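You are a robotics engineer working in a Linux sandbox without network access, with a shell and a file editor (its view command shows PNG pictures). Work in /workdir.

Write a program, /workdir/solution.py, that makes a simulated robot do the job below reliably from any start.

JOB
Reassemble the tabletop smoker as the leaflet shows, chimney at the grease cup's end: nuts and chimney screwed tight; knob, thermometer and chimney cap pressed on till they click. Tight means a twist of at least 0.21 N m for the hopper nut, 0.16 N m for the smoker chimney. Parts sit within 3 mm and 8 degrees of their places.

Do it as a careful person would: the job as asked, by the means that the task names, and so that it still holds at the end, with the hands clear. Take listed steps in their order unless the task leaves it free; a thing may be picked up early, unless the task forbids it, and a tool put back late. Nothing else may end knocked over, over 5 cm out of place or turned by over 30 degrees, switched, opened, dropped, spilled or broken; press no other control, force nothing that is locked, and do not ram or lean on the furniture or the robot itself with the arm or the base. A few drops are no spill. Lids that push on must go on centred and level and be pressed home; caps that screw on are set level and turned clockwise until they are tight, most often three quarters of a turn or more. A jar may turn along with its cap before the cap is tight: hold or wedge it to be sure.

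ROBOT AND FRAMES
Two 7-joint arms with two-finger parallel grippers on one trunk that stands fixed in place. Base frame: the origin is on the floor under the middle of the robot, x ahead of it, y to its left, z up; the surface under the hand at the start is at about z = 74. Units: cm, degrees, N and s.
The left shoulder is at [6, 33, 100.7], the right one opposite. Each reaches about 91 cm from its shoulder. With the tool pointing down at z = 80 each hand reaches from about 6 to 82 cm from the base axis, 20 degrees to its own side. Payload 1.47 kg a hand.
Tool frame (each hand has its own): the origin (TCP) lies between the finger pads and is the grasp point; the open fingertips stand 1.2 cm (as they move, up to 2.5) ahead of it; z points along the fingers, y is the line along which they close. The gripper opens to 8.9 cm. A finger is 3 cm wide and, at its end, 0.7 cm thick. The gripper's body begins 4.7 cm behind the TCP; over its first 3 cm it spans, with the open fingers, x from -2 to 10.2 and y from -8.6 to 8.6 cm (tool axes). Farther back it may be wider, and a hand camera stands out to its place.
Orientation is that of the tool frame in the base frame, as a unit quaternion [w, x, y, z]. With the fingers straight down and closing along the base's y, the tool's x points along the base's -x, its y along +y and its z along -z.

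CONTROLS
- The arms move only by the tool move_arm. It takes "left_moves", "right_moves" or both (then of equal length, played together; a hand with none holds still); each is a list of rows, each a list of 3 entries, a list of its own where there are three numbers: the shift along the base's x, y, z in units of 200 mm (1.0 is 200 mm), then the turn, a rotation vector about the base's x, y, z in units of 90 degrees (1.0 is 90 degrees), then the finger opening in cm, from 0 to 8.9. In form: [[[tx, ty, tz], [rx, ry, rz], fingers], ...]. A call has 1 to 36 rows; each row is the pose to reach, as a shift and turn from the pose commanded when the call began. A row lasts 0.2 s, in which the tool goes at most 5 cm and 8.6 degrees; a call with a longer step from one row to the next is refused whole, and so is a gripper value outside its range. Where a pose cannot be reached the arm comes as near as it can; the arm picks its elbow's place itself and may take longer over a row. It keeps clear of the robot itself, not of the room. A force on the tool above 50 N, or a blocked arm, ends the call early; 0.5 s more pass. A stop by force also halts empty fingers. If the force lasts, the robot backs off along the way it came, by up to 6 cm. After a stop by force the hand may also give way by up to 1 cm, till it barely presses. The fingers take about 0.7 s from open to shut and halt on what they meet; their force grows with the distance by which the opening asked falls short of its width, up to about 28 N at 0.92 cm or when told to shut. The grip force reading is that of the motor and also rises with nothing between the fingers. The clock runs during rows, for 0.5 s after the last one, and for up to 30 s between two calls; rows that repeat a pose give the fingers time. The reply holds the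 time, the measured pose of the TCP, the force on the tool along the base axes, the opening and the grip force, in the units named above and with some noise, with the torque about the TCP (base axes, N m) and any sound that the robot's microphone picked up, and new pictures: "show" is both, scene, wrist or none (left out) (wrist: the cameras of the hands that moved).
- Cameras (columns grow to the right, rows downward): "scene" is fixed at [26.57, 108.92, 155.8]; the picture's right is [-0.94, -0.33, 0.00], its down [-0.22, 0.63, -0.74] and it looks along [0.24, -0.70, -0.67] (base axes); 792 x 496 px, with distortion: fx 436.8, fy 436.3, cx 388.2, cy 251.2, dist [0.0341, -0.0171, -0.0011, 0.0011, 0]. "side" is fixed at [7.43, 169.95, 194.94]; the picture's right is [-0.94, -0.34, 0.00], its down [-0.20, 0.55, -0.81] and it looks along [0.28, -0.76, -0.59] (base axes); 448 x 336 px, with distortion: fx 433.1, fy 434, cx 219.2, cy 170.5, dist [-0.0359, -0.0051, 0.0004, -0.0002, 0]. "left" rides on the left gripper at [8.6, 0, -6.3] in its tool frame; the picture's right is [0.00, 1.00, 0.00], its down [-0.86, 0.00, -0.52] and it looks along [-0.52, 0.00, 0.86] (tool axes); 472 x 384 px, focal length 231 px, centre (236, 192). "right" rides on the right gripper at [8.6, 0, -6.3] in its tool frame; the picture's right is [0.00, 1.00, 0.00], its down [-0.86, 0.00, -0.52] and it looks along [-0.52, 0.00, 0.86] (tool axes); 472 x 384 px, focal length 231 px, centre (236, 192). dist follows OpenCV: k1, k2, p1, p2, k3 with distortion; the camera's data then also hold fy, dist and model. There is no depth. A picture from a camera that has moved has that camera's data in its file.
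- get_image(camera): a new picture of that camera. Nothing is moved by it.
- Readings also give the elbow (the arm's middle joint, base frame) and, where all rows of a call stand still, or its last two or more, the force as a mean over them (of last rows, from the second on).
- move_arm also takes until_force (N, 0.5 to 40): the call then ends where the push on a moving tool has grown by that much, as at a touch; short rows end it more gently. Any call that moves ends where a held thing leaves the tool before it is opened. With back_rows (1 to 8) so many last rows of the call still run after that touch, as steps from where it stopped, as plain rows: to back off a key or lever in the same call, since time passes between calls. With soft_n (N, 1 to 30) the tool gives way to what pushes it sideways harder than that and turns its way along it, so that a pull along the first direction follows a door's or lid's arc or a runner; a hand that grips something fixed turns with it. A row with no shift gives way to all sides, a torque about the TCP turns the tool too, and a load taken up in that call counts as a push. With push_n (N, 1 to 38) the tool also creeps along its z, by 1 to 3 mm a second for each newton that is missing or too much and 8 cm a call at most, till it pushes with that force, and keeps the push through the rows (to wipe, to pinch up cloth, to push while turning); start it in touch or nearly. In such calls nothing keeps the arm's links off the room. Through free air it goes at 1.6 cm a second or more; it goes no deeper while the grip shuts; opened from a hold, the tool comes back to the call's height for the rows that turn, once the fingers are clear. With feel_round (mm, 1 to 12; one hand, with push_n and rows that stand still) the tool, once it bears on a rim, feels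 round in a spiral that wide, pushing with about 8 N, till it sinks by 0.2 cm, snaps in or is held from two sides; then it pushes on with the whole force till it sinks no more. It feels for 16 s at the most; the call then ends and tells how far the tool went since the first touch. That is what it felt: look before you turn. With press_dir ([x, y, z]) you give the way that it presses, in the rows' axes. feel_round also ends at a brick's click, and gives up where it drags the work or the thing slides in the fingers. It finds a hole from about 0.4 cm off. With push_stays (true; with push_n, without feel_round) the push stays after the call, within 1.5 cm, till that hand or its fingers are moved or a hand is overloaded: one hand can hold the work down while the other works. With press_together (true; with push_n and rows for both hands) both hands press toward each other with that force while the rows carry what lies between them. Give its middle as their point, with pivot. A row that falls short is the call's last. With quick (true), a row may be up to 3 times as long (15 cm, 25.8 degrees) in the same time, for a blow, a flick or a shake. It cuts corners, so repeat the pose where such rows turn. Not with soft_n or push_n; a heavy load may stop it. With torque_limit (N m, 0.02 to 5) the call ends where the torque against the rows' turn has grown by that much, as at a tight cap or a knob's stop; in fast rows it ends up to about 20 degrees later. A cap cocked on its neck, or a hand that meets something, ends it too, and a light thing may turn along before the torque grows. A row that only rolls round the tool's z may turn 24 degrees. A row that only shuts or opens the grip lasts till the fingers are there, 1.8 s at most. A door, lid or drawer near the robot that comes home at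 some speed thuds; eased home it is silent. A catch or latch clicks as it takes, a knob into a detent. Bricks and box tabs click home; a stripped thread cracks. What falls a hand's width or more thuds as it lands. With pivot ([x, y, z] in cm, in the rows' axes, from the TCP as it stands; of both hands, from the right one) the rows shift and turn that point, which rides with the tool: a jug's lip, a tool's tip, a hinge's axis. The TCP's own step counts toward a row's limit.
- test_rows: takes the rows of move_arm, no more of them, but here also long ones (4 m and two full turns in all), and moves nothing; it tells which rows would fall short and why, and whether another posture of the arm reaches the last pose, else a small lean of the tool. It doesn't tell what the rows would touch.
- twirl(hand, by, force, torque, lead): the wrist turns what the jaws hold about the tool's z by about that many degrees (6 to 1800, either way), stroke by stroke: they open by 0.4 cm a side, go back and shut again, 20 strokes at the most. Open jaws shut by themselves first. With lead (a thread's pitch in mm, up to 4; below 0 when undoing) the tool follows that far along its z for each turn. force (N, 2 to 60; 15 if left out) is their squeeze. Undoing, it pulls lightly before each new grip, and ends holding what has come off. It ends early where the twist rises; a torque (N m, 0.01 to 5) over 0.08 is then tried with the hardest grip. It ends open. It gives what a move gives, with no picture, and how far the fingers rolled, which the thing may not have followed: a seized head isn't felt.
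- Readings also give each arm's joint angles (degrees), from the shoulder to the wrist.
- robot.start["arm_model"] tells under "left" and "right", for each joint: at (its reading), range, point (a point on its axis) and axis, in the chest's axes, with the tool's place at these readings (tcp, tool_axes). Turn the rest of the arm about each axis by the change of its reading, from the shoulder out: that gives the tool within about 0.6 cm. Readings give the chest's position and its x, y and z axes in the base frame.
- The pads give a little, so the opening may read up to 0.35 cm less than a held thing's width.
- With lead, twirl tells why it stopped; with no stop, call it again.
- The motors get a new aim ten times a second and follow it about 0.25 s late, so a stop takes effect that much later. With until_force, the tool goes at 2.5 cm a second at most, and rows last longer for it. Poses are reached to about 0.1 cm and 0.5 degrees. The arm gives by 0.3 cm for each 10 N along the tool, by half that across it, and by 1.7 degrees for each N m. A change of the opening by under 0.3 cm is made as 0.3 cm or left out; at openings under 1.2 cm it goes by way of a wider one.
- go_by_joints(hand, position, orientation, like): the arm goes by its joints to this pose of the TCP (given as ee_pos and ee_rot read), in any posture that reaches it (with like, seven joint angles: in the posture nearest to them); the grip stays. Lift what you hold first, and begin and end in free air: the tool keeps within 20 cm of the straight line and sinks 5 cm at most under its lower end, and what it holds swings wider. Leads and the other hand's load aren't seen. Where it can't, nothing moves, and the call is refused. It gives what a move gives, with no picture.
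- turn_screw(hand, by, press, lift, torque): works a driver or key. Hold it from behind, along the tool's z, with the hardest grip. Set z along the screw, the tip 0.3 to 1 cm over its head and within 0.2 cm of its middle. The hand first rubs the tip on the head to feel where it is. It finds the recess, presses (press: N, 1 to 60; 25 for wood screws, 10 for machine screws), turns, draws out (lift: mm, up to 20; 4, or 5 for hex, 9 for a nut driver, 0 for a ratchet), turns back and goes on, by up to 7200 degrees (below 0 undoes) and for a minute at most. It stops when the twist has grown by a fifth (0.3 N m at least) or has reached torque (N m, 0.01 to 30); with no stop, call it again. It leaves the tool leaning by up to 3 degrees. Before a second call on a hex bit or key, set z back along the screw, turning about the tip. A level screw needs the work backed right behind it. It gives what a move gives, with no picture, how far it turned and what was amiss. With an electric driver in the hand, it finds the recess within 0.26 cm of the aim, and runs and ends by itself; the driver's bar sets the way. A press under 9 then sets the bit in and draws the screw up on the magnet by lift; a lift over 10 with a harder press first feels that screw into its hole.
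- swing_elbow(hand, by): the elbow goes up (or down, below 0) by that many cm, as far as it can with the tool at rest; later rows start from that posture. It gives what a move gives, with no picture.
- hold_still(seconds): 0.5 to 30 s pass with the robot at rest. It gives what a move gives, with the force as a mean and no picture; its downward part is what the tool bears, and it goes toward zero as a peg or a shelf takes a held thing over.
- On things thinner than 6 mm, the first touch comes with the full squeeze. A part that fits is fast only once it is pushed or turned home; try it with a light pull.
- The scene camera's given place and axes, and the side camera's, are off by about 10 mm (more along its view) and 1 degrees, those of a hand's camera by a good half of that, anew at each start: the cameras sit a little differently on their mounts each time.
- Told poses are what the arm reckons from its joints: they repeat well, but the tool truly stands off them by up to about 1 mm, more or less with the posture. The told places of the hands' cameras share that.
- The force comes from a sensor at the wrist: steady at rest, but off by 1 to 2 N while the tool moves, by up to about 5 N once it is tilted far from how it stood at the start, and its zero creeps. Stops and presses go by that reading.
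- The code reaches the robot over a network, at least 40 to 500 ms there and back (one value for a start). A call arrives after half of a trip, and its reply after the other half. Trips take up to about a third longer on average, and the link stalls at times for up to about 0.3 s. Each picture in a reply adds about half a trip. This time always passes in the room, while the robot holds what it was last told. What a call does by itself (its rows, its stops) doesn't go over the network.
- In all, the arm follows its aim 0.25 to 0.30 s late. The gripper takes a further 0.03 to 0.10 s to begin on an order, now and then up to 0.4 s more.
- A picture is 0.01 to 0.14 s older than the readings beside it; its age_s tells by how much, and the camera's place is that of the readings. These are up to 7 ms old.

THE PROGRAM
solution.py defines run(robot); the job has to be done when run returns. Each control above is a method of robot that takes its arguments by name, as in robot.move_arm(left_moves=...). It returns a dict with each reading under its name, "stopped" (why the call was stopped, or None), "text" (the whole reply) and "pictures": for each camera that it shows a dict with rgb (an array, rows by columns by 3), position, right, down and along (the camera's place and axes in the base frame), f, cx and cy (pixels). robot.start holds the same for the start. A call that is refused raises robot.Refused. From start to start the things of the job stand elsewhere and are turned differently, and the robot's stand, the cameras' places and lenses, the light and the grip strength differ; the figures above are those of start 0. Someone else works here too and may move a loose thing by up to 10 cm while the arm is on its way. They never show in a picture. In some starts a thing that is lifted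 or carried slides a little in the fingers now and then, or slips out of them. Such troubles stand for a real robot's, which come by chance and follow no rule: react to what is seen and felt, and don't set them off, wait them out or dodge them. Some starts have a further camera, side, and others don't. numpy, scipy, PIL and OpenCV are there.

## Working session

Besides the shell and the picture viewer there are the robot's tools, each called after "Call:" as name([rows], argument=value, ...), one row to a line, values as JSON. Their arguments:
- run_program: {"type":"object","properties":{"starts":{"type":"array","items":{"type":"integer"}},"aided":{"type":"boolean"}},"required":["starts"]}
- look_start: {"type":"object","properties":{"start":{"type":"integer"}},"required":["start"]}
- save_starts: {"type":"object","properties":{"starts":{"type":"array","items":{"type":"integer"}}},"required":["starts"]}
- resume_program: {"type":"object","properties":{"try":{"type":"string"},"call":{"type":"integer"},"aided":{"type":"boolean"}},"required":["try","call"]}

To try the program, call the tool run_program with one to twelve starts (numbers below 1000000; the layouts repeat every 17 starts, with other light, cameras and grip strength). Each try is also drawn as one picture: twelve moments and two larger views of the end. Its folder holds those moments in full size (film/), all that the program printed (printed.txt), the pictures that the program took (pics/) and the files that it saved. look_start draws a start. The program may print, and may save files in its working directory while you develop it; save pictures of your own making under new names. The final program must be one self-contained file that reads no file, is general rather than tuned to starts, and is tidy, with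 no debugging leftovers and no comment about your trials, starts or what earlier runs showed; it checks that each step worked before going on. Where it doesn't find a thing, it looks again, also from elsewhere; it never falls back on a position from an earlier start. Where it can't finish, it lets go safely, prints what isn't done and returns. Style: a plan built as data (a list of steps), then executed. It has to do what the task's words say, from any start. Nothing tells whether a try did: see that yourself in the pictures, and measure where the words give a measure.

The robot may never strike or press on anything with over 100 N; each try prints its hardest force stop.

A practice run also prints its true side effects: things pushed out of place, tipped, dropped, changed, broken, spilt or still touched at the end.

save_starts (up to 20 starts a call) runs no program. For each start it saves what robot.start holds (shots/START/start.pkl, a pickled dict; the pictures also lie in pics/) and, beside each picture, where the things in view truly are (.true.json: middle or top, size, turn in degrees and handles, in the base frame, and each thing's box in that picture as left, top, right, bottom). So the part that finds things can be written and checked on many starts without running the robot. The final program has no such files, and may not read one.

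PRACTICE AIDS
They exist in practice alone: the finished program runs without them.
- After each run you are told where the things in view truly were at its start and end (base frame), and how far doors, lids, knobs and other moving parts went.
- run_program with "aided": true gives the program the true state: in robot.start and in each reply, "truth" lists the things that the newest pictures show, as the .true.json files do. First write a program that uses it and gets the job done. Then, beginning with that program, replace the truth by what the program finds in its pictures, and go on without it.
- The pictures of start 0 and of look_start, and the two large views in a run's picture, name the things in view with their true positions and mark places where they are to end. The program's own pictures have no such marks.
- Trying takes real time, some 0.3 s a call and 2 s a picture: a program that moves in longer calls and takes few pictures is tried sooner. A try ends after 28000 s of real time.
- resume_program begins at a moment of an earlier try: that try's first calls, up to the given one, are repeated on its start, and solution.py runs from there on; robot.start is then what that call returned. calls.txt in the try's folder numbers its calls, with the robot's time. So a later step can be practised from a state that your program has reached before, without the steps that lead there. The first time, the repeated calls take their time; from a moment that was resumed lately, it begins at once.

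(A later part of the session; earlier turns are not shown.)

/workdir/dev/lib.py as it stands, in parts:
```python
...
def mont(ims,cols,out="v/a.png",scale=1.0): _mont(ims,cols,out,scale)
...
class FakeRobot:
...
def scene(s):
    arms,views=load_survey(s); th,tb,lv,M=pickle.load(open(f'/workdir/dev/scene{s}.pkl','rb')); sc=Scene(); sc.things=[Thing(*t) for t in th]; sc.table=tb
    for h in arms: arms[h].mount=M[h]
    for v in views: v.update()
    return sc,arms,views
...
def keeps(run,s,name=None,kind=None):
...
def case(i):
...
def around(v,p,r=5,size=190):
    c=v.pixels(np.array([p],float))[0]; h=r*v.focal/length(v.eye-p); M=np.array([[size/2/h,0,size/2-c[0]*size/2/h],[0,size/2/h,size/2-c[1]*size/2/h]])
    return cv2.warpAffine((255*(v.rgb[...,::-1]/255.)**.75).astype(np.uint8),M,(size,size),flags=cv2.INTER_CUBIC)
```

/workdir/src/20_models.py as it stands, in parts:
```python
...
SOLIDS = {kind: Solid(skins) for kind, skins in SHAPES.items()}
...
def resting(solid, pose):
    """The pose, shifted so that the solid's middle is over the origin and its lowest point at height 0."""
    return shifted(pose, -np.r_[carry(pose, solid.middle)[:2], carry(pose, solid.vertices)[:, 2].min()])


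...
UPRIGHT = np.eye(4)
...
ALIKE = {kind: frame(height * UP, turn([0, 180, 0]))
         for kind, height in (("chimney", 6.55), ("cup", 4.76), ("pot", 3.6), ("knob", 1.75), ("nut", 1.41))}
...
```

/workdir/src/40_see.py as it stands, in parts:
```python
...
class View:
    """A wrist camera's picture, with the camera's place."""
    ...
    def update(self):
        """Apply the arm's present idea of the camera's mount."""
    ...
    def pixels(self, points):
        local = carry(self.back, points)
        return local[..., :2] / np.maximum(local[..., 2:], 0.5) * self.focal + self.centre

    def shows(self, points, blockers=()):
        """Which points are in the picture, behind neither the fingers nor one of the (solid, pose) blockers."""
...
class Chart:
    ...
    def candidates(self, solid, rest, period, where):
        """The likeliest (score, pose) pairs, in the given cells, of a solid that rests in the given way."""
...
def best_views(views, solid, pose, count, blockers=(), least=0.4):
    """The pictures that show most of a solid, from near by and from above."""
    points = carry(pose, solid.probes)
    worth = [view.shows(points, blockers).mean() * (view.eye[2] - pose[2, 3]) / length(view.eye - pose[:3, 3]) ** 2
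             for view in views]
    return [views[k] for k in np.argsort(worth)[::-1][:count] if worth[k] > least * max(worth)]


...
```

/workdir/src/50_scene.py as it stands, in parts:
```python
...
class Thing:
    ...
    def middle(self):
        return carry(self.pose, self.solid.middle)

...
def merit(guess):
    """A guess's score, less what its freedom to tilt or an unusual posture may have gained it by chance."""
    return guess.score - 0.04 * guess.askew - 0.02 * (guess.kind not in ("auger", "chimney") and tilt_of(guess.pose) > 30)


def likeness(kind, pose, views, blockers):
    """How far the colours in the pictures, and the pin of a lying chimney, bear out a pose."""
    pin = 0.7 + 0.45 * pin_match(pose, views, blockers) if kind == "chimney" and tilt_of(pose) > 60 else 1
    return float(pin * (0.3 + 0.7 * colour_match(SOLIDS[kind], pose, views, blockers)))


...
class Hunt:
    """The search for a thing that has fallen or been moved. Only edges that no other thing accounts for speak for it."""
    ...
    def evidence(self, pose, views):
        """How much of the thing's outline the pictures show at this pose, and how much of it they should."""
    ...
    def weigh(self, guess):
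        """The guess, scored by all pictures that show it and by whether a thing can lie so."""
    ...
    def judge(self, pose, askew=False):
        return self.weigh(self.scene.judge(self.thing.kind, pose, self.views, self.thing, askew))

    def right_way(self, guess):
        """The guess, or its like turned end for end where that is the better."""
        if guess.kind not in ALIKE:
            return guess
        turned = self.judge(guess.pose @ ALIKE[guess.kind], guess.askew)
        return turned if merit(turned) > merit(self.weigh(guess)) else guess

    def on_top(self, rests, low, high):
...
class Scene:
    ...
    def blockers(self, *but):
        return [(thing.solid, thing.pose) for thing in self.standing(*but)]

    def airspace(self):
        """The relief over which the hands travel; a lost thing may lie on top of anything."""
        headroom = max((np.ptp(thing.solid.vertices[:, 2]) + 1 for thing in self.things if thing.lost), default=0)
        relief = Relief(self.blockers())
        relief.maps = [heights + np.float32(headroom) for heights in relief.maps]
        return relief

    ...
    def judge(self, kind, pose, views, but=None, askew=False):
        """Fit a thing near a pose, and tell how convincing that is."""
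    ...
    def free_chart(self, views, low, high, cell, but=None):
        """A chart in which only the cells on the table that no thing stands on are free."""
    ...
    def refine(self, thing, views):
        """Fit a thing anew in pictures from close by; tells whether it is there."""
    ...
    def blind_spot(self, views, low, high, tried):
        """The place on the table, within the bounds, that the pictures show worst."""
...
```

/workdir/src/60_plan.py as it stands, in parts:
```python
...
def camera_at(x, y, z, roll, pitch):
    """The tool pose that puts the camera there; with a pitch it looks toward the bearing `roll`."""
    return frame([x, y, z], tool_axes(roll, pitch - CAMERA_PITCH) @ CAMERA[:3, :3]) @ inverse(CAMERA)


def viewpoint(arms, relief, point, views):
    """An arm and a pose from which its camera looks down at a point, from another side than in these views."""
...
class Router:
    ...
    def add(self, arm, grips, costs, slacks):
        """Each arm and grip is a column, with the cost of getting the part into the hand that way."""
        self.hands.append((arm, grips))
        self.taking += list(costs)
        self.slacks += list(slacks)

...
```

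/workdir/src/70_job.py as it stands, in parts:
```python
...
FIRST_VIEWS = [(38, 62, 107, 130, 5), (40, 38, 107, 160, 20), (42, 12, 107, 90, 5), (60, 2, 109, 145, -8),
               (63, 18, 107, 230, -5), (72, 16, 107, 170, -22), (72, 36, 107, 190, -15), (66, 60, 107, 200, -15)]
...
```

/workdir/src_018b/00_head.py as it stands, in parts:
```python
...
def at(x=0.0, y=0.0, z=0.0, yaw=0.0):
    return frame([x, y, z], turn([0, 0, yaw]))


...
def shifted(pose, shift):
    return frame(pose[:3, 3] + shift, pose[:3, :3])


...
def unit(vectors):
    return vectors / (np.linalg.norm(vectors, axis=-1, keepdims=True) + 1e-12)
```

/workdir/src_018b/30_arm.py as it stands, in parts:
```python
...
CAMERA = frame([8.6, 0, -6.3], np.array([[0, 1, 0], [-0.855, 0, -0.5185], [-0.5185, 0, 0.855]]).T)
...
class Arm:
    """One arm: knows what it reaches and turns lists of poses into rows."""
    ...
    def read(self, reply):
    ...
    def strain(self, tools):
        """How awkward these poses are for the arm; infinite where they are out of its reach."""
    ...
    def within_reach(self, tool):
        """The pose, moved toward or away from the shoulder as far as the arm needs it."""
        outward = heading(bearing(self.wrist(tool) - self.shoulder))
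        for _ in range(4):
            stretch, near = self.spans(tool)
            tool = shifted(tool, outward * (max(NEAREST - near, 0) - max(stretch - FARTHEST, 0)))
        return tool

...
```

```bash
cd /workdir; tail -c +29001 src/70_job.py; cat dev/log.py; cat dev/t3.py; cat dev/det2.py
```

```text
# ---- development only
import pickle as _pk, time as _time, sys as _sys
class _Log:
    def __init__(s,r):
        s._r=r; s.start=r.start; s.Refused=r.Refused; s._f=open('log.pkl','wb'); s._t=open('log.txt','w'); s._n=0; s._dump('start',{},r.start); s._t0=_time.time()
    def _dump(s,name,k,d):
        e=dict(d); e['pictures']={c:{**p,'rgb':cv2.imencode('.png',p['rgb'])[1]} for c,p in d.get('pictures',{}).items() if s._n<0}
        _pk.dump((name,k,e),s._f); s._f.flush()
    def note(s,*a):
        s._t.write('# '+' '.join(str(x) for x in a)+'\n'); s._t.flush()
    def keep(s,name,job,thing=None,views=(),host=None):
        T=job.scene.things
        _pk.dump(('keep',name,dict(n=s._n,things=[(t.kind,t.pose,t.seated) for t in T],thing=T.index(thing) if thing in T else None,host=T.index(host) if host in T else None,hold=thing.hold if thing is not None and thing.grip is not None else None,flags=[(t.lost,t.askew,t.holder and t.holder.side) for t in T],
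          table=job.scene.table,level=job.scene.level,arms={a.side:(a.mount,a.wood) for a in job.arms},views=[(v.arm.side,v.tool,v.gap,v.told,v.focal,v.centre,cv2.imencode('.png',v.rgb)[1]) for v in views])),s._f); s._f.flush()
    def __getattr__(s,name):
        def call(**k):
            s._n+=1
            try: d=getattr(s._r,name)(**k)
            except s.Refused as e:
                s._t.write(f'{s._n} {name} REFUSED {e}\n'); _pk.dump((name,k,str(e)),s._f); raise
            s._dump(name,k,d)
            h=k.get('hand') or k.get('camera') or ('left' if 'left_moves' in k else 'right' if 'right_moves' in k else '')
            o='right' if h=='left' else 'left' if h else 'zzz'
            txt=' | '.join(l.replace(h+'_','') for l in d['text'].split('\n') if not l.startswith((o+'_',o+' joints','chest',h+' joints',h+'_elbow',h+'_ee_rot')))
            kk={a:(len(b) if a.endswith('moves') else b) for a,b in k.items()}
            s._t.write(f'{s._n} [{_time.time()-s._t0:.0f}] {name} {kk} {txt}\n'); s._t.flush()
            return d
        return call
_persist=Job.persist
def _p(self,action):
    try: _persist(self,action)
    except Trouble as t:
        print('GAVE UP',t); LOG.note('GAVEUP',t); self.free_hands()
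    except Exception:
        import traceback
        print('CRASH',traceback.format_exc()[-900:]); LOG.note('CRASH',traceback.format_exc()[-900:]); self.free_hands()
Job.persist=_p
ATTEMPTS=4
_run=run
def run(robot):
    global LOG
    LOG=_Log(robot); c=_time.process_time()
    np.set_printoptions(suppress=True,linewidth=200)
    try: _run(LOG)
    finally: print('real %.0f cpu %.0f'%(_time.time()-LOG._t0,_time.process_time()-c))
from dev.lab import *
R={}
def test(K,th,views,pose,tag):
    H=Hunt(K.scene,th,views); a=H.judge(pose); b=H.judge(a.pose@ALIKE[th.kind]); ea,eb=(H.evidence(g.pose,views) for g in (a,b))
    R.setdefault((th.kind,tag),[]).append((a.score-b.score,*(ea-eb)))
for s in (51,52,53,54,55,58,59,61,63,64,66,67):
    seen=set()
    for K in keeps('018',s,'take'):
        th=K.thing
        if th.kind in('pot','cup','knob','nut') and id(th) and (th.kind not in seen): seen.add(th.kind); test(K,th,K.views,th.pose,'up')
for i,p in ((97,(49.1,15)),(68,(52.4,-36.2))):
    K=case(i); th=K.thing; th.lost=True; pose=at(*p,74)@resting(th.solid,ALIKE[th.kind])
    test(K,th,K.views[:3],pose,'inv'); test(K,th,K.takes[0],pose,'inv')
    if i==97: test(K,th,K.takes[1],shifted(pose,[-2.3,9.1,0]),'inv')
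for k,v in R.items():
    v=np.array(v); print(k,'ratio',v[:,0].round(2),'\n    sum',(v[:,1]-0.2*v[:,2]).round(2),'dsought',v[:,2].mean().round(2))
from dev.lib import *
import sys
def do(run,s):
    t=time.time(); K=keeps(run,s,'survey')[0]; views=K.views[:16] if '-a' not in sys.argv else K.views; sc=Scene(); LOG.notes=[]; ok=sc.survey(views); t1=time.time()
    scores=[x for n in LOG.notes if n[0]=='FOUND' for x in n[1]]
    sc.adjust(views,list(K.arms.values()))
    errs=[]
    for o in truth(s):
        k=KIND[o['name']]; ts=sc.all(k)
        if not ts: errs.append((k,np.array([99.,99]),0)); continue
        th=min(ts,key=lambda t:length(t.middle[:2]-o['centre'][:2])); e=th.middle[:2]-o['centre'][:2]; per=RESTS[k][0][1]
        ey=wrap(yaw_of(th.pose)-o['yaw'],180) if per else 0
        errs.append((k,e,ey))
    sm=sc.all('smoker')[0].pose
    print(s,len(K.views),'%.0f+%.0fs'%(t1-t,time.time()-t1),ok,'lvl %.2f'%sc.level,'BAD',[(k,e.round(1).tolist(),round(y)) for k,e,y in errs if length(e)>.25 or abs(y)>2],
      'weak',[x for x in scores if x[1]<.42],flush=True)
    pickle.dump(([(t.kind,t.pose) for t in sc.things],sc.table,sc.level,{h:a.mount for h,a in K.arms.items()}),open(f'/workdir/dev/scene{s}.pkl','wb'))
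if __name__=='__main__':
    for s in [int(a) for a in sys.argv[2:] if a[0]!='-']: do(sys.argv[1],s)
```

```bash
cd /workdir; export OMP_NUM_THREADS=1 OPENBLAS_NUM_THREADS=1
python - <<'E'
from tools.ed import *
sub('50_scene.py','''        """The guess, or its like turned end for end where that is the better."""
        if guess.kind not in ALIKE:
            return guess
        turned = self.judge(guess.pose @ ALIKE[guess.kind], guess.askew)
        return turned if merit(turned) > merit(self.weigh(guess)) else guess
''','''        """The guess, or its like turned end for end where that explains more edges than chance would."""
        if guess.kind not in ALIKE:
            return guess
        views = best_views(self.views, self.thing.solid, guess.pose, 6, self.blockers, 0.05)

        def surplus(way):
            return self.evidence(way.pose, views) @ [likeness(way.kind, way.pose, views, self.blockers), -0.27]

        return max(self.weigh(guess), self.judge(guess.pose @ ALIKE[guess.kind], guess.askew), key=surplus)
''')
E
cat > dev/t3.py <<'E'
from dev.lab import *
R={}
def test(K,th,views,pose,tag):
    H=Hunt(K.scene,th,views); a=H.judge(pose); b=H.judge(a.pose@ALIKE[th.kind]); ea,eb=(H.evidence(g.pose,views)*[likeness(g.kind,g.pose,views,H.blockers),1] for g in (a,b))
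    R.setdefault((th.kind,tag),[]).append((a.score-b.score,*(ea-eb)))
for s in (51,52,53,54,55,58,59,61,63,64,66,67):
    seen=set()
    for K in keeps('018',s,'take'):
        th=K.thing
        if th.kind in('pot','cup','knob','nut','chimney','hood') and id(th) and (th.kind not in seen):
            seen.add(th.kind); th.lost=True; K.scene.refine(th,K.views); test(K,th,K.views,th.pose,'up')
for i,p in ((97,(49.1,15)),(68,(52.4,-36.2))):
    K=case(i); th=K.thing; th.lost=True; pose=at(*p,74)@resting(th.solid,ALIKE[th.kind])
    test(K,th,K.views[:3],pose,'inv'); test(K,th,K.takes[0],pose,'inv')
    if i==97: test(K,th,K.takes[1],shifted(pose,[-2.3,9.1,0]),'inv')
for k,v in R.items():
    v=np.array(v); print(k,'\n    sum',(v[:,1]-0.27*v[:,2]).round(2),'dsought',v[:,2].mean().round(2))
E
(time python -m dev.t3 > /tmp/t3.txt 2>&1) 2>&1 | grep real & python -m dev.det2 018 54 51 52 53 55 58 ; wait; cat /tmp/t3.txt
```

```text
54 16 36+2s False lvl 74.04 BAD [] weak []
real	0m57.446s
51 16 32+2s True lvl 74.02 BAD [('auger', [0.5, -0.2], 0)] weak []
52 16 29+2s True lvl 74.00 BAD [('auger', [0.2, -0.4], 0)] weak []
53 16 39+2s True lvl 73.98 BAD [('auger', [-0.6, 0.0], 0)] weak [('pot', 0.4), ('cup', 0.39)]
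55 23 33+2s True lvl 74.01 BAD [('auger', [0.1, -0.5], 0)] weak []
58 16 34+2s True lvl 73.96 BAD [] weak [('cradle', 0.34)]
('knob', 'up') 
    sum [1.54 1.4  0.92 1.33 1.82 1.28 1.27 1.26 1.54 1.21 1.26 1.72] dsought 1.21
('nut', 'up') 
    sum [1.47 2.23 1.1  1.43 2.61 1.73 2.4  2.04 1.2  0.92 2.24] dsought -1.88
('cup', 'up') 
    sum [0.68 1.08 1.36 1.28 0.93 0.81 0.93 0.93 1.23 0.54 1.19 0.15] dsought 1.37
('pot', 'up') 
    sum [0.63 0.82 0.8  0.81 0.51 0.1  1.   0.82 1.28 0.44 1.26 1.04] dsought 2.12
('hood', 'up') 
    sum [0.38 0.42 0.26 0.32 0.3  0.36 0.47 0.3  0.19 0.39 0.38] dsought 0.07
('chimney', 'up') 
    sum [0.87 0.83 0.91 1.68 0.8  0.74 0.78 0.84] dsought 0.56
('pot', 'inv') 
    sum [-0.5  -0.41 -0.33] dsought -1.96
('knob', 'inv') 
    sum [0.89 0.86] dsought -0.74
```

```bash
cd /workdir; export OMP_NUM_THREADS=1 OPENBLAS_NUM_THREADS=1
grep '^#' runs/018_start54/log.txt | head -24 | cut -c1-260; grep -n 'nut' runs/018_start54/log.txt | head -12 | cut -c1-200; sed -n 17,30p runs/018_start54/log.txt | cut -c1-160; cat dev/lib.py | head -70
```

```text
# FOUND [('hood', 0.76), ('smoker', 0.55)]
# FOUND [('cover', 0.78), ('grate', 0.73), ('hopper', 0.67), ('grate', 0.62), ('stand', 0.59), ('pan', 0.59), ('guard', 0.58), ('baffle', 0.51), ('cradle', 0.51)]
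# FOUND [('leaflet', 0.55)]
# FOUND [('nut', 0.75), ('cap', 0.74), ('motor', 0.71), ('plate', 0.69), ('fan', 0.64), ('chimney', np.float64(0.64)), ('cup', 0.51), ('knob', 0.49), ('thermometer', 0.49), ('pot', 0.45)]
# FOUND [('auger', 0.59)]
# FOUND [('hood', 0.76), ('smoker', 0.55)]
# FOUND [('cover', 0.78), ('grate', 0.73), ('hopper', 0.67), ('grate', 0.62), ('stand', 0.59), ('pan', 0.59), ('guard', 0.58), ('baffle', 0.51), ('cradle', 0.51)]
# FOUND [('leaflet', 0.55)]
# FOUND [('nut', 0.75), ('cap', 0.74), ('motor', 0.71), ('plate', 0.69), ('fan', 0.64), ('chimney', np.float64(0.64)), ('cup', 0.51), ('knob', 0.49), ('thermometer', 0.49), ('pot', 0.45)]
# FOUND [('auger', 0.59)]
# FOUND [('hood', 0.76), ('smoker', 0.55)]
# FOUND [('cover', 0.78), ('grate', 0.73), ('hopper', 0.67), ('grate', 0.62), ('stand', 0.59), ('pan', 0.59), ('guard', 0.58), ('baffle', 0.51), ('cradle', 0.51)]
# FOUND [('leaflet', 0.55)]
# FOUND [('nut', 0.75), ('cap', 0.74), ('motor', 0.71), ('plate', 0.69), ('fan', 0.64), ('chimney', np.float64(0.64)), ('cup', 0.51), ('knob', 0.49), ('thermometer', 0.49), ('pot', 0.45)]
# FOUND [('auger', 0.59)]
# HEMMED ['thermometer']
# take thermometer left tilt 30 cost 16.8
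# OTHERS [(0.47, 0)]
# REFINE thermometer score 0.50 moved [ 0.03  0.09 -0.01] at [82.97  7.16 75.97] tilt 0
# gap 4.16 of 4.20 force [ 0.5  -0.19  0.14]
# SLIDE thermometer 0 [-0.01  0.08  0.01] [-0. -0. -0.] 0.69
# DOWN thermometer short -0.01 tilt 30 [48. 41.] part tilt 0
# take knob right tilt 0 cost 1.7
# OTHERS [(0.56, 0)]
41:# FOUND [('nut', 0.75), ('cap', 0.74), ('motor', 0.71), ('plate', 0.69), ('fan', 0.64), ('chimney', np.float64(0.64)), ('cup', 0.51), ('knob', 0.49), ('thermometer', 0.49), ('pot', 0.45)]
46:# FOUND [('nut', 0.75), ('cap', 0.74), ('motor', 0.71), ('plate', 0.69), ('fan', 0.64), ('chimney', np.float64(0.64)), ('cup', 0.51), ('knob', 0.49), ('thermometer', 0.49), ('pot', 0.45)]
51:# FOUND [('nut', 0.75), ('cap', 0.74), ('motor', 0.71), ('plate', 0.69), ('fan', 0.64), ('chimney', np.float64(0.64)), ('cup', 0.51), ('knob', 0.49), ('thermometer', 0.49), ('pot', 0.45)]
339:# take nut right tilt 20 cost 3.5
345:# REFINE nut score 0.68 moved [0.04 0.03 0.01] at [ 44.86 -34.    74.75] tilt 0
355:# SLIDE nut 0 [ 0.01  0.01 -0.03] [ 0. -0. -0.] 0.61
358:# SEAT nut short 1.58 [-0.5 -0.7 -0.1]
360:# SLIDE nut 0 [ 0.01 -0.03 -0.05] [-0.  0. -0.] 0.64
361:# SEARCH nut look_again short 1.67 [-0.01  0.04]
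366:# SEARCH nut feel_round short 0.72 [-0.05  0.08]
369:# SCREW nut right span 110 tilt 20 high 0.72
440:# DONE nut 161.7 755.8
17 [63] move_arm {'left_moves': 2, 'show': 'wrist'} time_s: 35.2 | ee_pos: [70.63, 35.72, 96.49] | wrist_force: [0.1, -0.4, -0.1] | mean force: [0.05, 0.43, -0.
18 [66] move_arm {'left_moves': 5, 'quick': True} time_s: 37.7 | ee_pos: [64.67, 59.5, 96.46] | wrist_force: [0.3, 0.0, -0.1] | wrist_torque: [0.0, -0.01, -0.01
19 [70] move_arm {'left_moves': 2, 'show': 'wrist'} time_s: 39.0 | ee_pos: [64.64, 59.55, 96.36] | wrist_force: [0.3, 0.2, -0.3] | mean force: [0.2, 0.23, -0.2]
20 [74] move_arm {'left_moves': 6, 'quick': True} time_s: 42.1 | ee_pos: [32.05, 57.95, 104.03] | wrist_force: [0.3, 0.2, -0.3] | wrist_torque: [-0.03, 0.04, 0.
21 [76] swing_elbow {'hand': 'left', 'by': 25} time_s: 43.5 | ee_pos: [32.04, 57.97, 104.03] | wrist_force: [0.4, 0.2, -0.3] | wrist_torque: [-0.02, 0.06, 0.0] 
22 [80] move_arm {'right_moves': 6, 'quick': True} time_s: 45.6 | ee_pos: [34.89, -65.87, 97.58] | wrist_force: [-0.5, -0.5, 0.0] | wrist_torque: [0.04, -0.06, 
23 [83] move_arm {'right_moves': 2, 'show': 'wrist'} time_s: 47.0 | ee_pos: [34.87, -65.84, 97.56] | wrist_force: [-0.2, -0.4, -0.3] | mean force: [-0.19, -0.27
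24 [86] move_arm {'right_moves': 5, 'quick': True} time_s: 49.3 | ee_pos: [33.13, -40.37, 99.09] | wrist_force: [-0.3, -0.2, 0.4] | wrist_torque: [0.01, -0.04, 
25 [90] move_arm {'right_moves': 2, 'show': 'wrist'} time_s: 50.7 | ee_pos: [33.16, -40.39, 99.1] | wrist_force: [-0.3, -0.4, -0.1] | mean force: [-0.29, -0.3, 
26 [93] move_arm {'right_moves': 6, 'quick': True} time_s: 53.0 | ee_pos: [41.99, -16.96, 97.58] | wrist_force: [-0.3, -0.5, -0.3] | wrist_torque: [0.08, -0.08,
27 [95] move_arm {'right_moves': 2, 'show': 'wrist'} time_s: 54.4 | ee_pos: [42.04, -16.99, 97.62] | wrist_force: [-0.4, -0.2, -0.1] | mean force: [-0.23, -0.23
28 [99] move_arm {'right_moves': 5, 'quick': True} time_s: 56.7 | ee_pos: [57.7, -3.48, 98.62] | wrist_force: [-0.2, -0.3, -0.2] | wrist_torque: [0.03, -0.06, 0
29 [101] move_arm {'right_moves': 2, 'show': 'wrist'} time_s: 58.1 | ee_pos: [57.71, -3.51, 98.64] | wrist_force: [-0.1, -0.3, 0.0] | mean force: [-0.06, -0.3, 
30 [104] move_arm {'right_moves': 8, 'quick': True} time_s: 61.0 | ee_pos: [61.02, -15.54, 96.88] | wrist_force: [-0.3, -0.3, 0.0] | wrist_torque: [0.0, -0.01, 
import glob,time,pickle
for f in sorted(glob.glob('/workdir/src/[0-8]*.py')): exec(compile(open(f).read(),f,'exec'))
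from tools.logs import read,decode
def survey(s):
    return sorted(glob.glob(f'/workdir/runs/01[2-9]_start{s}')+glob.glob(f'/workdir/runs/0[2-9]?_start{s}'))[:1] or glob.glob(f'/workdir/runs/009_start{s}') + glob.glob(f'/workdir/runs/01[01]_start{s}')
class LOG:
    notes=[]; loud=False
    def note(*a):
        LOG.notes.append(a)
        if LOG.loud: print(*a)
    def keep(*a): pass
np.set_printoptions(suppress=True,linewidth=200)
from tools.mont import mont as _mont
def mont(ims,cols,out="v/a.png",scale=1.0): _mont(ims,cols,out,scale)
import json
def truth(s):
    out={}
    for f in glob.glob(f'/workdir/shots/{s%17}/pics/*.true.json'):
        for o in json.load(open(f))['things']: out[(o['name'],tuple(o['centre']))]=o
    return list(out.values())
KIND={'pellet auger':'auger','auger motor':'motor','draft fan':'fan','small pellet hopper':'hopper','hopper guard':'guard','hopper cover':'cover','fire pot':'pot','burn plate':'plate','heat baffle':'baffle','small drip pan':'pan','half grate':'grate','grease cup':'cup','smoker hood':'hood','control knob':'knob','hopper nut':'nut'}
class FakeRobot:
    def __init__(s,d): s.start=d
def load_survey(s,path=None):
    L=read(path or survey(s)[0]); rb=FakeRobot(L[0][2]); arms={h:Arm(rb,h) for h in('left','right')}; views=[]
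    for n,k,d in L:
        if n=='keep': break
        for h in arms:
            if h in d['pictures']: arms[h].read(decode(d)); views.append(View(arms[h]))
    try: M=pickle.load(open('/workdir/dev/mounts.pkl','rb'))
    except: M={}
    for h,a in arms.items():
        vs=[v for v in views if v.arm is a]
        a.mount=mount_from_features(vs)
        for v in vs: v.update()
        a.wood=wood_tone(vs)
    return arms,views
def draw(v,things,z=1,box=None,gamma=.75,sp=None):
    lo,hi=(np.array([0,0]),np.array([472,384])) if box is None else box
    im=cv2.resize((255*(v.rgb[lo[1]:hi[1],lo[0]:hi[0],::-1]/255.)**gamma).astype(np.uint8),None,fx=z,fy=z,interpolation=cv2.INTER_CUBIC)
    for k,(S,pose) in enumerate(things):
        P,D=S.outline_points(carry(inverse(pose),v.eye),sp or length(v.eye-pose[:3,3])/60/z)
        if not len(P): continue
        P=carry(pose,P); P=P[v.shows(P,[t for j,t in enumerate(things) if j!=k])]
        for p in (v.pixels(P)-lo+.5)*z-.5: cv2.circle(im,tuple(np.round(p).astype(int).tolist()),0,(0,255,0),-1)
    return im
def crop(v,S,pose,size=160,others=()):
    uv=v.pixels(carry(pose,S.vertices)); lo=np.maximum(uv.min(0)-8,0).astype(int); hi=np.minimum(uv.max(0)+8,[472,384]).astype(int)
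    if (hi-lo).min()<8: return np.zeros((8,8,3),np.uint8)
    return draw(v,[(S,pose),*others],size/(hi-lo).max(),(lo,hi))
def scene(s):
    arms,views=load_survey(s); th,tb,lv,M=pickle.load(open(f'/workdir/dev/scene{s}.pkl','rb')); sc=Scene(); sc.things=[Thing(*t) for t in th]; sc.table=tb
    for h in arms: arms[h].mount=M[h]
    for v in views: v.update()
    return sc,arms,views
class _A: pass
class Keep: pass
def keeps(run,s,name=None,kind=None):
    out=[]
    for n,k,d in read(glob.glob(f'/workdir/runs/{run}_start{s}*')[0] if not glob.glob(f'/workdir/runs/{run}_start{s}') else f'/workdir/runs/{run}_start{s}'):
        if n!='keep' or (name and k not in name.split(',')): continue
        if kind and (d['thing'] is None or d['things'][d['thing']][0]!=kind): continue
        K=Keep(); K.name=k; K.n=d['n']; K.s=s; K.hold=d['hold']; sc=K.scene=Scene(); sc.table=d['table']; sc.level=d['level']
        for kd,p,f in d['things']: t=Thing(kd,p); t.seated=f; sc.things.append(t)
        K.thing=None if d['thing'] is None else sc.things[d['thing']]; K.host=None if d['host'] is None else sc.things[d['host']]
        K.arms={}
        for h,(m,w) in d['arms'].items(): a=K.arms[h]=_A(); a.mount=m; a.wood=w; a.side=h
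        K.views=[]
        for h,tool,gap,told,f,c,png in d['views']:
            v=View.__new__(View); v.arm=K.arms[h]; v.tool=tool; v.gap=gap; v.told=told; v.focal=f; v.centre=c; v.rgb=cv2.imdecode(png,1); v.update(); K.views.append(v)
```

```bash
cd /workdir; export OMP_NUM_THREADS=1 OPENBLAS_NUM_THREADS=1
grep -n 'nut' runs/018_start54/log.txt | sed -n 12,24p | cut -c1-200; sed -n 70,140p dev/lib.py
python - <<'E'
from dev.lib import *
K=keeps('018',54,'survey')[0]; sc=K.scene
L=read('/workdir/runs/018_start54'); rb=FakeRobot(L[0][2]); arms=[Arm(rb,h) for h in('left','right')]
print(sc.table)
tried=[]
for i in range(8):
    p=sc.blind_spot(K.views,sc.table.min(0),sc.table.max(0),tried); tried.append(p)
    a,t=viewpoint(arms,sc.airspace(),p,K.views); print(p,a.side,None if t is None else t[:3,3].round())
for t in sc.things: print(t.kind,t.middle.round(1),end='; ')
E
```

```text
440:# DONE nut 161.7 755.8
448:# FIND nut [(0.16, array([72.7,  0.1, 87.3]), 85, True), (0.16, array([74.5,  0.1, 86.8]), 95, True)]
458:# FIND nut [(0.18, array([ 62.6, -17. ,  91.8]), 160, True), (0.2, array([ 63. , -17.6,  89.6]), 5, True)]
473:# FIND nut [(0.68, array([ 53. , -44.3,  74. ]), 0, False)]
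474:# take nut right tilt 0 cost 1.6
482:# REFINE nut score 0.76 moved [ 0.04 -0.    0.  ] at [ 53.07 -44.28  74.71] tilt 0
492:# SLIDE nut 0 [-0.1   0.04  0.04] [ 0. -0. -0.] 0.81
495:# SEAT nut short 0.83 [-0.2 -0.4  1. ]
498:# SCREW nut right span 170 tilt 0 high 0.83
572:# DONE nut 846.1 1013.8
            v=View.__new__(View); v.arm=K.arms[h]; v.tool=tool; v.gap=gap; v.told=told; v.focal=f; v.centre=c; v.rgb=cv2.imdecode(png,1); v.update(); K.views.append(v)
        out.append(K)
    return out
def cropb(v,S,pose,size=400,others=(),plain=False,pad=10):
    uv=v.pixels(carry(pose,S.vertices)); lo=np.maximum(uv.min(0)-pad,0).astype(int); hi=np.minimum(uv.max(0)+pad,[472,384]).astype(int)
    if (hi-lo).min()<8: return np.zeros((8,8,3),np.uint8)
    z=size/(hi-lo).max(); im=draw(v,[],z,(lo,hi),gamma=.65)
    if not plain:
        for S2,p2 in [(S,pose),*others]:
            P,_=S2.outline_points(carry(inverse(p2),v.eye),length(v.eye-pose[:3,3])/231*7/z); P=carry(p2,P); P=P[v.shows(P)]
            for p in (v.pixels(P)-lo+.5)*z-.5: cv2.rectangle(im,tuple(np.floor(p).astype(int).tolist()),tuple((np.floor(p)+1).astype(int).tolist()),(0,255,0),-1)
    return im

def plan_scene(s):
    import os
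    rb=FakeRobot(pickle.load(open(f'/workdir/shots/{s%17}/start.pkl','rb'))); arms=[Arm(rb,h) for h in('left','right')]
    th,tb,lv,M=pickle.load(open(f'/workdir/dev/scene{s}.pkl','rb')); sc=Scene(); sc.things=[Thing(*t) for t in th]; sc.table=tb
    return sc,arms
def mkviews(arms,raw):
    out=[]
    for h,tool,gap,told,f,c,png in raw:
        v=View.__new__(View); v.arm=arms[h]; v.tool=tool; v.gap=gap; v.told=told; v.focal=f; v.centre=c; v.rgb=cv2.imdecode(png,1); v.update(); out.append(v)
    return out
_C=[]
def case(i):
    if not _C: _C.extend(pickle.load(open('/workdir/dev/cases.pkl','rb')))
    c=_C[i]; d=c['first']; K=Keep(); K.__dict__.update(c); sc=K.scene=Scene(); sc.table=d['table']; sc.level=d['level']
    for (kd,p,f),(lost,askew,holder) in zip(d['things'],d['flags']): t=Thing(kd,p.copy()); t.seated=f; t.lost=lost; t.askew=askew; sc.things.append(t)
    K.thing=sc.things[c['thing']]; K.arms={}
    for h,(m,w) in d['arms'].items(): a=K.arms[h]=_A(); a.mount=m; a.wood=w; a.side=h
    K.views=mkviews(K.arms,c['pool']); K.takes=[mkviews(K.arms,t) for t in c['takes']]
    K.true=None if not c['truth'] else min(c['truth'],key=lambda t:length(np.array(t[0][:2])-K.thing.middle[:2]))
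    return K
def around(v,p,r=5,size=190):
    c=v.pixels(np.array([p],float))[0]; h=r*v.focal/length(v.eye-p); M=np.array([[size/2/h,0,size/2-c[0]*size/2/h],[0,size/2/h,size/2-c[1]*size/2/h]])
    return cv2.warpAffine((255*(v.rgb[...,::-1]/255.)**.75).astype(np.uint8),M,(size,size),flags=cv2.INTER_CUBIC)
[[ 34.99062 -64.99809]
 [110.15872 -65.28067]
 [110.66904  70.46365]
 [ 35.50093  70.74623]]
[103.99061966  54.71932983  81.21389008] left None
[100.99061966  -2.28067017  92.18621063] left None
[103.99061966 -56.28067017  74.5       ] left None
[100.99061966  15.71932983  92.12637329] left None
[100.99061966 -17.28067017  92.06439209] left None
[100.99061966  42.71932983  80.06518555] left None
[103.99061966  63.71932983  74.5       ] left None
[ 55.99061966 -38.28067017  74.5       ] right [ 52. -38.  91.]
hood [92.7 46.8 79.6]; smoker [65.1  2.8 83.3]; cover [ 46.6 -56.6  75.7]; grate [ 89.9 -31.1  75.2]; hopper [ 59.9 -32.8  78.5]; grate [ 84.5 -52.2  75.2]; stand [ 83.5 -14.2  75.3]; pan [62.8 57.1 74.9]; guard [ 63.  -48.7  75.2]; baffle [60.6 36.3 77.1]; cradle [ 43.6 -18.6  75.2]; leaflet [100.2   0.8  89.3]; nut [ 44.8 -34.   74.7]; cap [44.8 65.3 75.2]; motor [39.8  9.2 76.3]; plate [42.8 18.9 76. ]; fan [47.3 -7.9 76.8]; chimney [44.6 50.8 75.8]; cup [50.1 10.3 76.4]; knob [ 41.2 -46.2  74.9]; thermometer [82.9  7.1 76. ]; pot [46.4 30.9 75.8]; auger [ 44.3 -19.5  75.5]; 
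```

```bash
cd /workdir; export OMP_NUM_THREADS=1 OPENBLAS_NUM_THREADS=1
python - <<'E'
from dev.lib import *
K=keeps('018',54,'survey')[0]; sc=K.scene
p=np.array([53.07,-44.28,74.7]); ims=[]
for i,v in enumerate(K.views):
    if v.shows(p[None])[0]: print(i,v.eye.round(),v.pixels(p[None]).round(),v.shows(p[None],sc.blockers())); ims.append(around(v,p,8))
print(sc.judge('nut',at(53.07,-44.28,74),K.views))
ch=sc.free_chart(K.views,sc.table.min(0)-6,sc.table.max(0)+6,0.3)
for s,q in ch.candidates(SOLIDS['nut'],UPRIGHT,0,ch.free)[:6]: print(round(s,2),q[:2,3])
mont(ims,6)
E
```

```text
9 [ 40. -38. 105.] [[332.   6.]] [ True]
12 [ 63. -18. 106.] [[411. 117.]] [False]
Guess(score=0.6652896681891631, pose=array([[  0.99999998,   0.00019064,   0.        ,  53.04022106],
       [ -0.00019064,   0.99999998,   0.        , -44.27389708],
       [  0.        ,   0.        ,   1.        ,  74.        ],
       [  0.        ,   0.        ,   0.        ,   1.        ]]), kind='nut', askew=False)
0.42 [ 52.09061966 -44.58067017]
0.07 [ 43.39061966 -24.48067017]
0.07 [ 44.59061966 -32.28067017]
0.06 [ 43.99061966 -12.78067017]
0.06 [ 46.39061966 -34.98067017]
0.06 [ 43.39061966 -25.68067017]
```

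View /workdir/v/a.png

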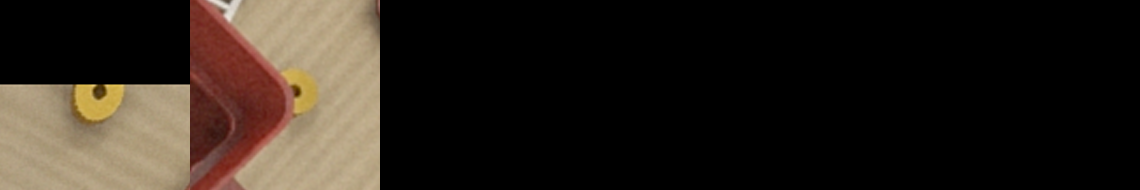

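```bash
cd /workdir; export OMP_NUM_THREADS=1 OPENBLAS_NUM_THREADS=1
cat > /tmp/cov.py <<'E'
from dev.lib import *
K=keeps('018',54,'survey')[0]
L=read('/workdir/runs/018_start54'); rb=FakeRobot(L[0][2]); arms=[Arm(rb,h) for h in('left','right')]
def cover(FV):
    V=[]
    for arm in arms:
        for x,y,z,roll,pitch in FV:
            t=arm.within_reach(camera_at(x,arm.sign*y,z,arm.sign*roll,pitch)); v=View.__new__(View); v.arm=arm; v.tool=t; v.gap=8.88; v.told=t@CAMERA; v.focal=231; v.centre=np.array([235.5,191.5]); v.rgb=np.zeros((384,472,3),np.uint8); v.update(); V.append(v)
            if arm.sign>0: print((x,y,z,roll,pitch),'strain %.1f'%arm.strain(t))
    for x in range(96,33,-4):
        P=np.array([[x,y,75.] for y in range(68,-69,-4)])
        n=sum(v.shows(P)*v.shows(P+[1.5,1.5,0])*v.shows(P-[1.5,1.5,0])*(unit(v.eye-P)[:,2]>0.75) for v in V)
        print('%3d'%x,' '.join(str(k) if k else '.' for k in n))
cover(FIRST_VIEWS)
cover(FIRST_VIEWS[:2]+[(52,50,107,180,0)]+FIRST_VIEWS[2:])
cover(FIRST_VIEWS[:2]+[(52,48,107,180,0),(54,30,107,200,0)]+FIRST_VIEWS[2:])
E
python - < /tmp/cov.py | awk '!/strain/ || !s[$0]++'
```

```text
(38, 62, 107, 130, 5) strain 0.7
(40, 38, 107, 160, 20) strain 0.3
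(42, 12, 107, 90, 5) strain 0.3
(60, 2, 109, 145, -8) strain 0.0
(63, 18, 107, 230, -5) strain 0.3
(72, 16, 107, 170, -22) strain 0.0
(72, 36, 107, 190, -15) strain 0.0
(66, 60, 107, 200, -15) strain 0.0
 96 . . . . . 1 1 1 1 1 2 2 1 1 1 1 1 . 1 1 1 1 1 2 2 1 1 1 1 1 . . . . .
 92 1 1 1 1 2 1 1 1 1 2 2 2 2 1 1 1 1 2 1 1 1 1 2 2 2 2 1 1 1 1 2 1 1 1 1
 88 1 1 1 2 2 2 2 1 2 2 3 3 3 3 3 4 4 4 4 4 3 3 3 3 3 2 2 1 2 2 2 2 1 1 1
 84 1 1 2 2 2 2 2 3 3 3 3 3 3 4 5 5 5 6 5 5 5 4 3 3 3 3 3 3 2 2 2 2 2 1 1
 80 1 1 2 2 2 2 2 4 4 2 3 4 5 5 5 5 6 6 6 5 5 5 5 4 2 2 4 4 2 2 2 2 2 1 1
 76 1 1 2 2 2 2 2 4 3 2 2 3 4 5 5 5 6 4 6 5 5 5 4 4 2 2 4 4 2 2 2 2 2 1 1
 72 1 2 2 2 1 1 2 3 3 2 3 4 4 4 6 5 2 2 3 6 6 4 4 4 3 2 3 2 2 . 2 2 2 2 1
 68 1 1 2 1 1 . 2 2 3 2 3 3 4 5 5 6 3 2 3 6 5 4 4 4 4 3 2 2 2 . 1 2 2 1 1
 64 2 2 3 2 1 1 2 2 2 2 2 4 4 4 5 5 5 4 4 6 5 4 3 2 2 2 2 2 2 . 1 1 3 2 2
 60 2 2 2 2 1 1 2 2 2 2 1 2 3 3 4 5 6 6 6 5 4 4 2 2 2 2 2 2 2 1 1 2 3 2 1
 56 1 2 2 3 3 . 1 1 2 1 1 2 2 4 4 5 6 6 5 5 4 4 4 2 1 1 1 1 1 1 2 3 3 2 1
 52 1 2 2 2 2 2 1 1 2 2 2 3 4 4 4 5 5 5 5 5 4 4 4 3 2 2 2 1 1 1 2 2 3 2 1
 48 1 2 2 2 2 2 2 2 3 3 2 2 3 4 3 4 4 4 4 4 4 3 2 2 2 2 3 2 1 2 2 2 2 2 1
 44 1 2 2 2 2 2 2 3 3 3 3 2 3 2 3 3 3 3 3 4 2 2 2 2 3 3 3 2 2 2 2 2 2 2 1
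 40 1 2 2 2 2 2 2 3 3 3 3 2 3 3 3 3 3 2 3 2 2 3 3 2 3 3 2 3 2 2 2 2 2 2 1
 36 1 2 2 2 2 2 2 2 3 2 2 2 2 2 2 2 2 2 2 2 2 2 2 2 2 2 3 2 2 2 2 2 2 2 1
(52, 50, 107, 180, 0) strain 0.1
 96 . . . . . 1 1 1 1 1 2 2 1 1 1 1 1 . 1 1 1 1 1 2 2 1 1 1 1 1 . . . . .
 92 1 1 1 1 2 1 1 1 1 2 2 2 2 1 1 1 1 2 1 1 1 1 2 2 2 2 1 1 1 1 2 1 1 1 1
 88 1 1 1 2 2 2 2 1 2 2 3 3 3 3 3 4 4 4 4 4 3 3 3 3 3 2 2 1 2 2 2 2 1 1 1
 84 1 1 2 2 2 2 2 3 3 3 3 3 3 4 5 5 5 6 5 5 5 4 3 3 3 3 3 3 2 2 2 2 2 1 1
 80 1 1 2 2 2 2 2 4 4 2 3 4 5 5 5 5 6 6 6 5 5 5 5 4 2 2 4 4 2 2 2 2 2 1 1
 76 1 2 3 3 3 3 3 5 4 2 2 3 4 5 5 5 6 4 6 5 5 5 4 4 2 2 5 5 3 3 3 3 3 2 1
 72 2 3 3 3 2 2 3 4 4 3 3 4 4 4 6 5 2 2 3 6 6 4 4 4 3 3 4 3 3 1 3 3 3 3 2
 68 2 2 3 2 2 1 3 3 4 3 4 3 4 5 5 6 3 2 3 6 5 4 4 4 5 4 3 3 3 1 2 3 3 2 2
 64 3 3 4 3 2 2 3 3 3 3 3 4 4 4 5 5 5 4 4 6 5 4 3 2 3 3 3 3 3 1 2 2 4 3 3
 60 3 3 3 3 2 2 3 3 3 3 2 3 3 3 4 5 6 6 6 5 4 4 2 3 3 3 3 3 3 2 2 3 4 3 2
 56 2 3 3 4 4 1 2 2 3 2 2 3 2 4 4 5 6 6 5 5 4 4 4 3 2 2 2 2 2 2 3 4 4 3 2
 52 2 3 3 3 3 3 2 2 3 3 3 4 4 4 4 5 5 5 5 5 4 4 4 4 3 3 3 2 2 2 3 3 4 3 2
 48 2 3 3 3 3 3 3 3 4 4 3 3 3 4 3 4 4 4 4 4 4 3 2 3 3 3 4 3 2 3 3 3 3 3 2
 44 1 2 3 3 3 3 3 4 3 3 4 3 3 2 3 3 3 3 3 4 2 2 2 3 4 3 3 3 3 3 3 3 3 2 1
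 40 1 2 3 3 3 3 3 4 3 3 4 2 3 3 3 3 3 2 3 2 2 3 3 2 3 3 2 4 3 3 3 3 3 2 1
 36 1 2 3 3 3 3 3 3 3 2 2 2 2 2 2 2 2 2 2 2 2 2 2 2 2 2 3 3 3 3 3 3 3 2 1
(52, 48, 107, 180, 0) strain 0.0
(54, 30, 107, 200, 0) strain 0.1
 96 . . . . . 1 1 1 1 1 2 2 1 1 1 1 1 . 1 1 1 1 1 2 2 1 1 1 1 1 . . . . .
 92 1 1 1 1 2 1 1 1 1 2 2 2 2 1 1 1 1 2 1 1 1 1 2 2 2 2 1 1 1 1 2 1 1 1 1
 88 1 1 1 2 2 2 2 1 2 2 3 3 3 3 3 4 4 4 4 4 3 3 3 3 3 2 2 1 2 2 2 2 1 1 1
 84 1 1 2 2 2 2 2 3 3 3 3 3 3 4 5 5 5 6 5 5 5 4 3 3 3 3 3 3 2 2 2 2 2 1 1
 80 1 1 2 2 2 2 2 4 4 2 4 5 6 5 5 5 6 6 6 5 5 5 6 5 3 3 4 4 2 2 2 2 2 1 1
 76 1 1 3 3 3 3 3 6 5 3 3 4 5 6 5 5 6 4 6 5 5 6 5 5 3 3 6 6 3 3 3 3 3 1 1
 72 1 3 3 3 2 3 4 5 5 4 4 5 5 5 7 5 2 2 3 6 7 5 5 5 4 4 5 4 4 2 3 3 3 3 1
 68 2 2 3 2 3 2 4 4 5 4 5 4 5 6 6 7 3 2 3 7 6 5 5 5 6 5 4 4 4 2 3 3 3 2 2
 64 3 3 4 4 3 3 4 4 4 4 4 6 5 5 6 6 6 4 5 7 6 5 4 4 4 4 4 4 4 2 3 3 4 3 3
 60 3 3 3 4 3 3 4 4 4 4 3 4 4 4 5 6 7 6 7 6 5 5 3 4 4 4 4 4 4 3 3 4 4 3 2
 56 2 3 3 5 5 2 3 3 4 3 3 4 3 5 5 6 7 6 6 6 5 5 5 4 3 3 3 3 3 3 4 5 4 3 2
 52 2 3 3 4 4 4 3 3 4 4 4 5 6 4 4 6 6 5 6 5 4 5 6 5 4 4 4 3 3 3 4 4 4 3 2
 48 2 3 3 4 4 4 4 4 5 5 4 4 4 4 3 4 4 4 4 4 4 3 3 4 4 4 5 4 3 4 4 4 3 3 2
 44 1 2 3 4 4 4 3 5 4 4 5 4 4 3 3 3 3 3 3 4 2 3 3 4 4 4 5 3 4 4 4 4 2 2 2
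 40 1 2 2 3 4 4 3 4 4 4 4 4 4 4 4 3 3 2 3 2 2 4 4 3 4 4 2 4 3 4 4 3 2 2 1
 36 1 2 2 3 3 4 3 3 3 3 3 3 3 3 3 2 2 2 2 2 3 3 3 3 3 3 3 3 3 4 3 3 2 2 1
```

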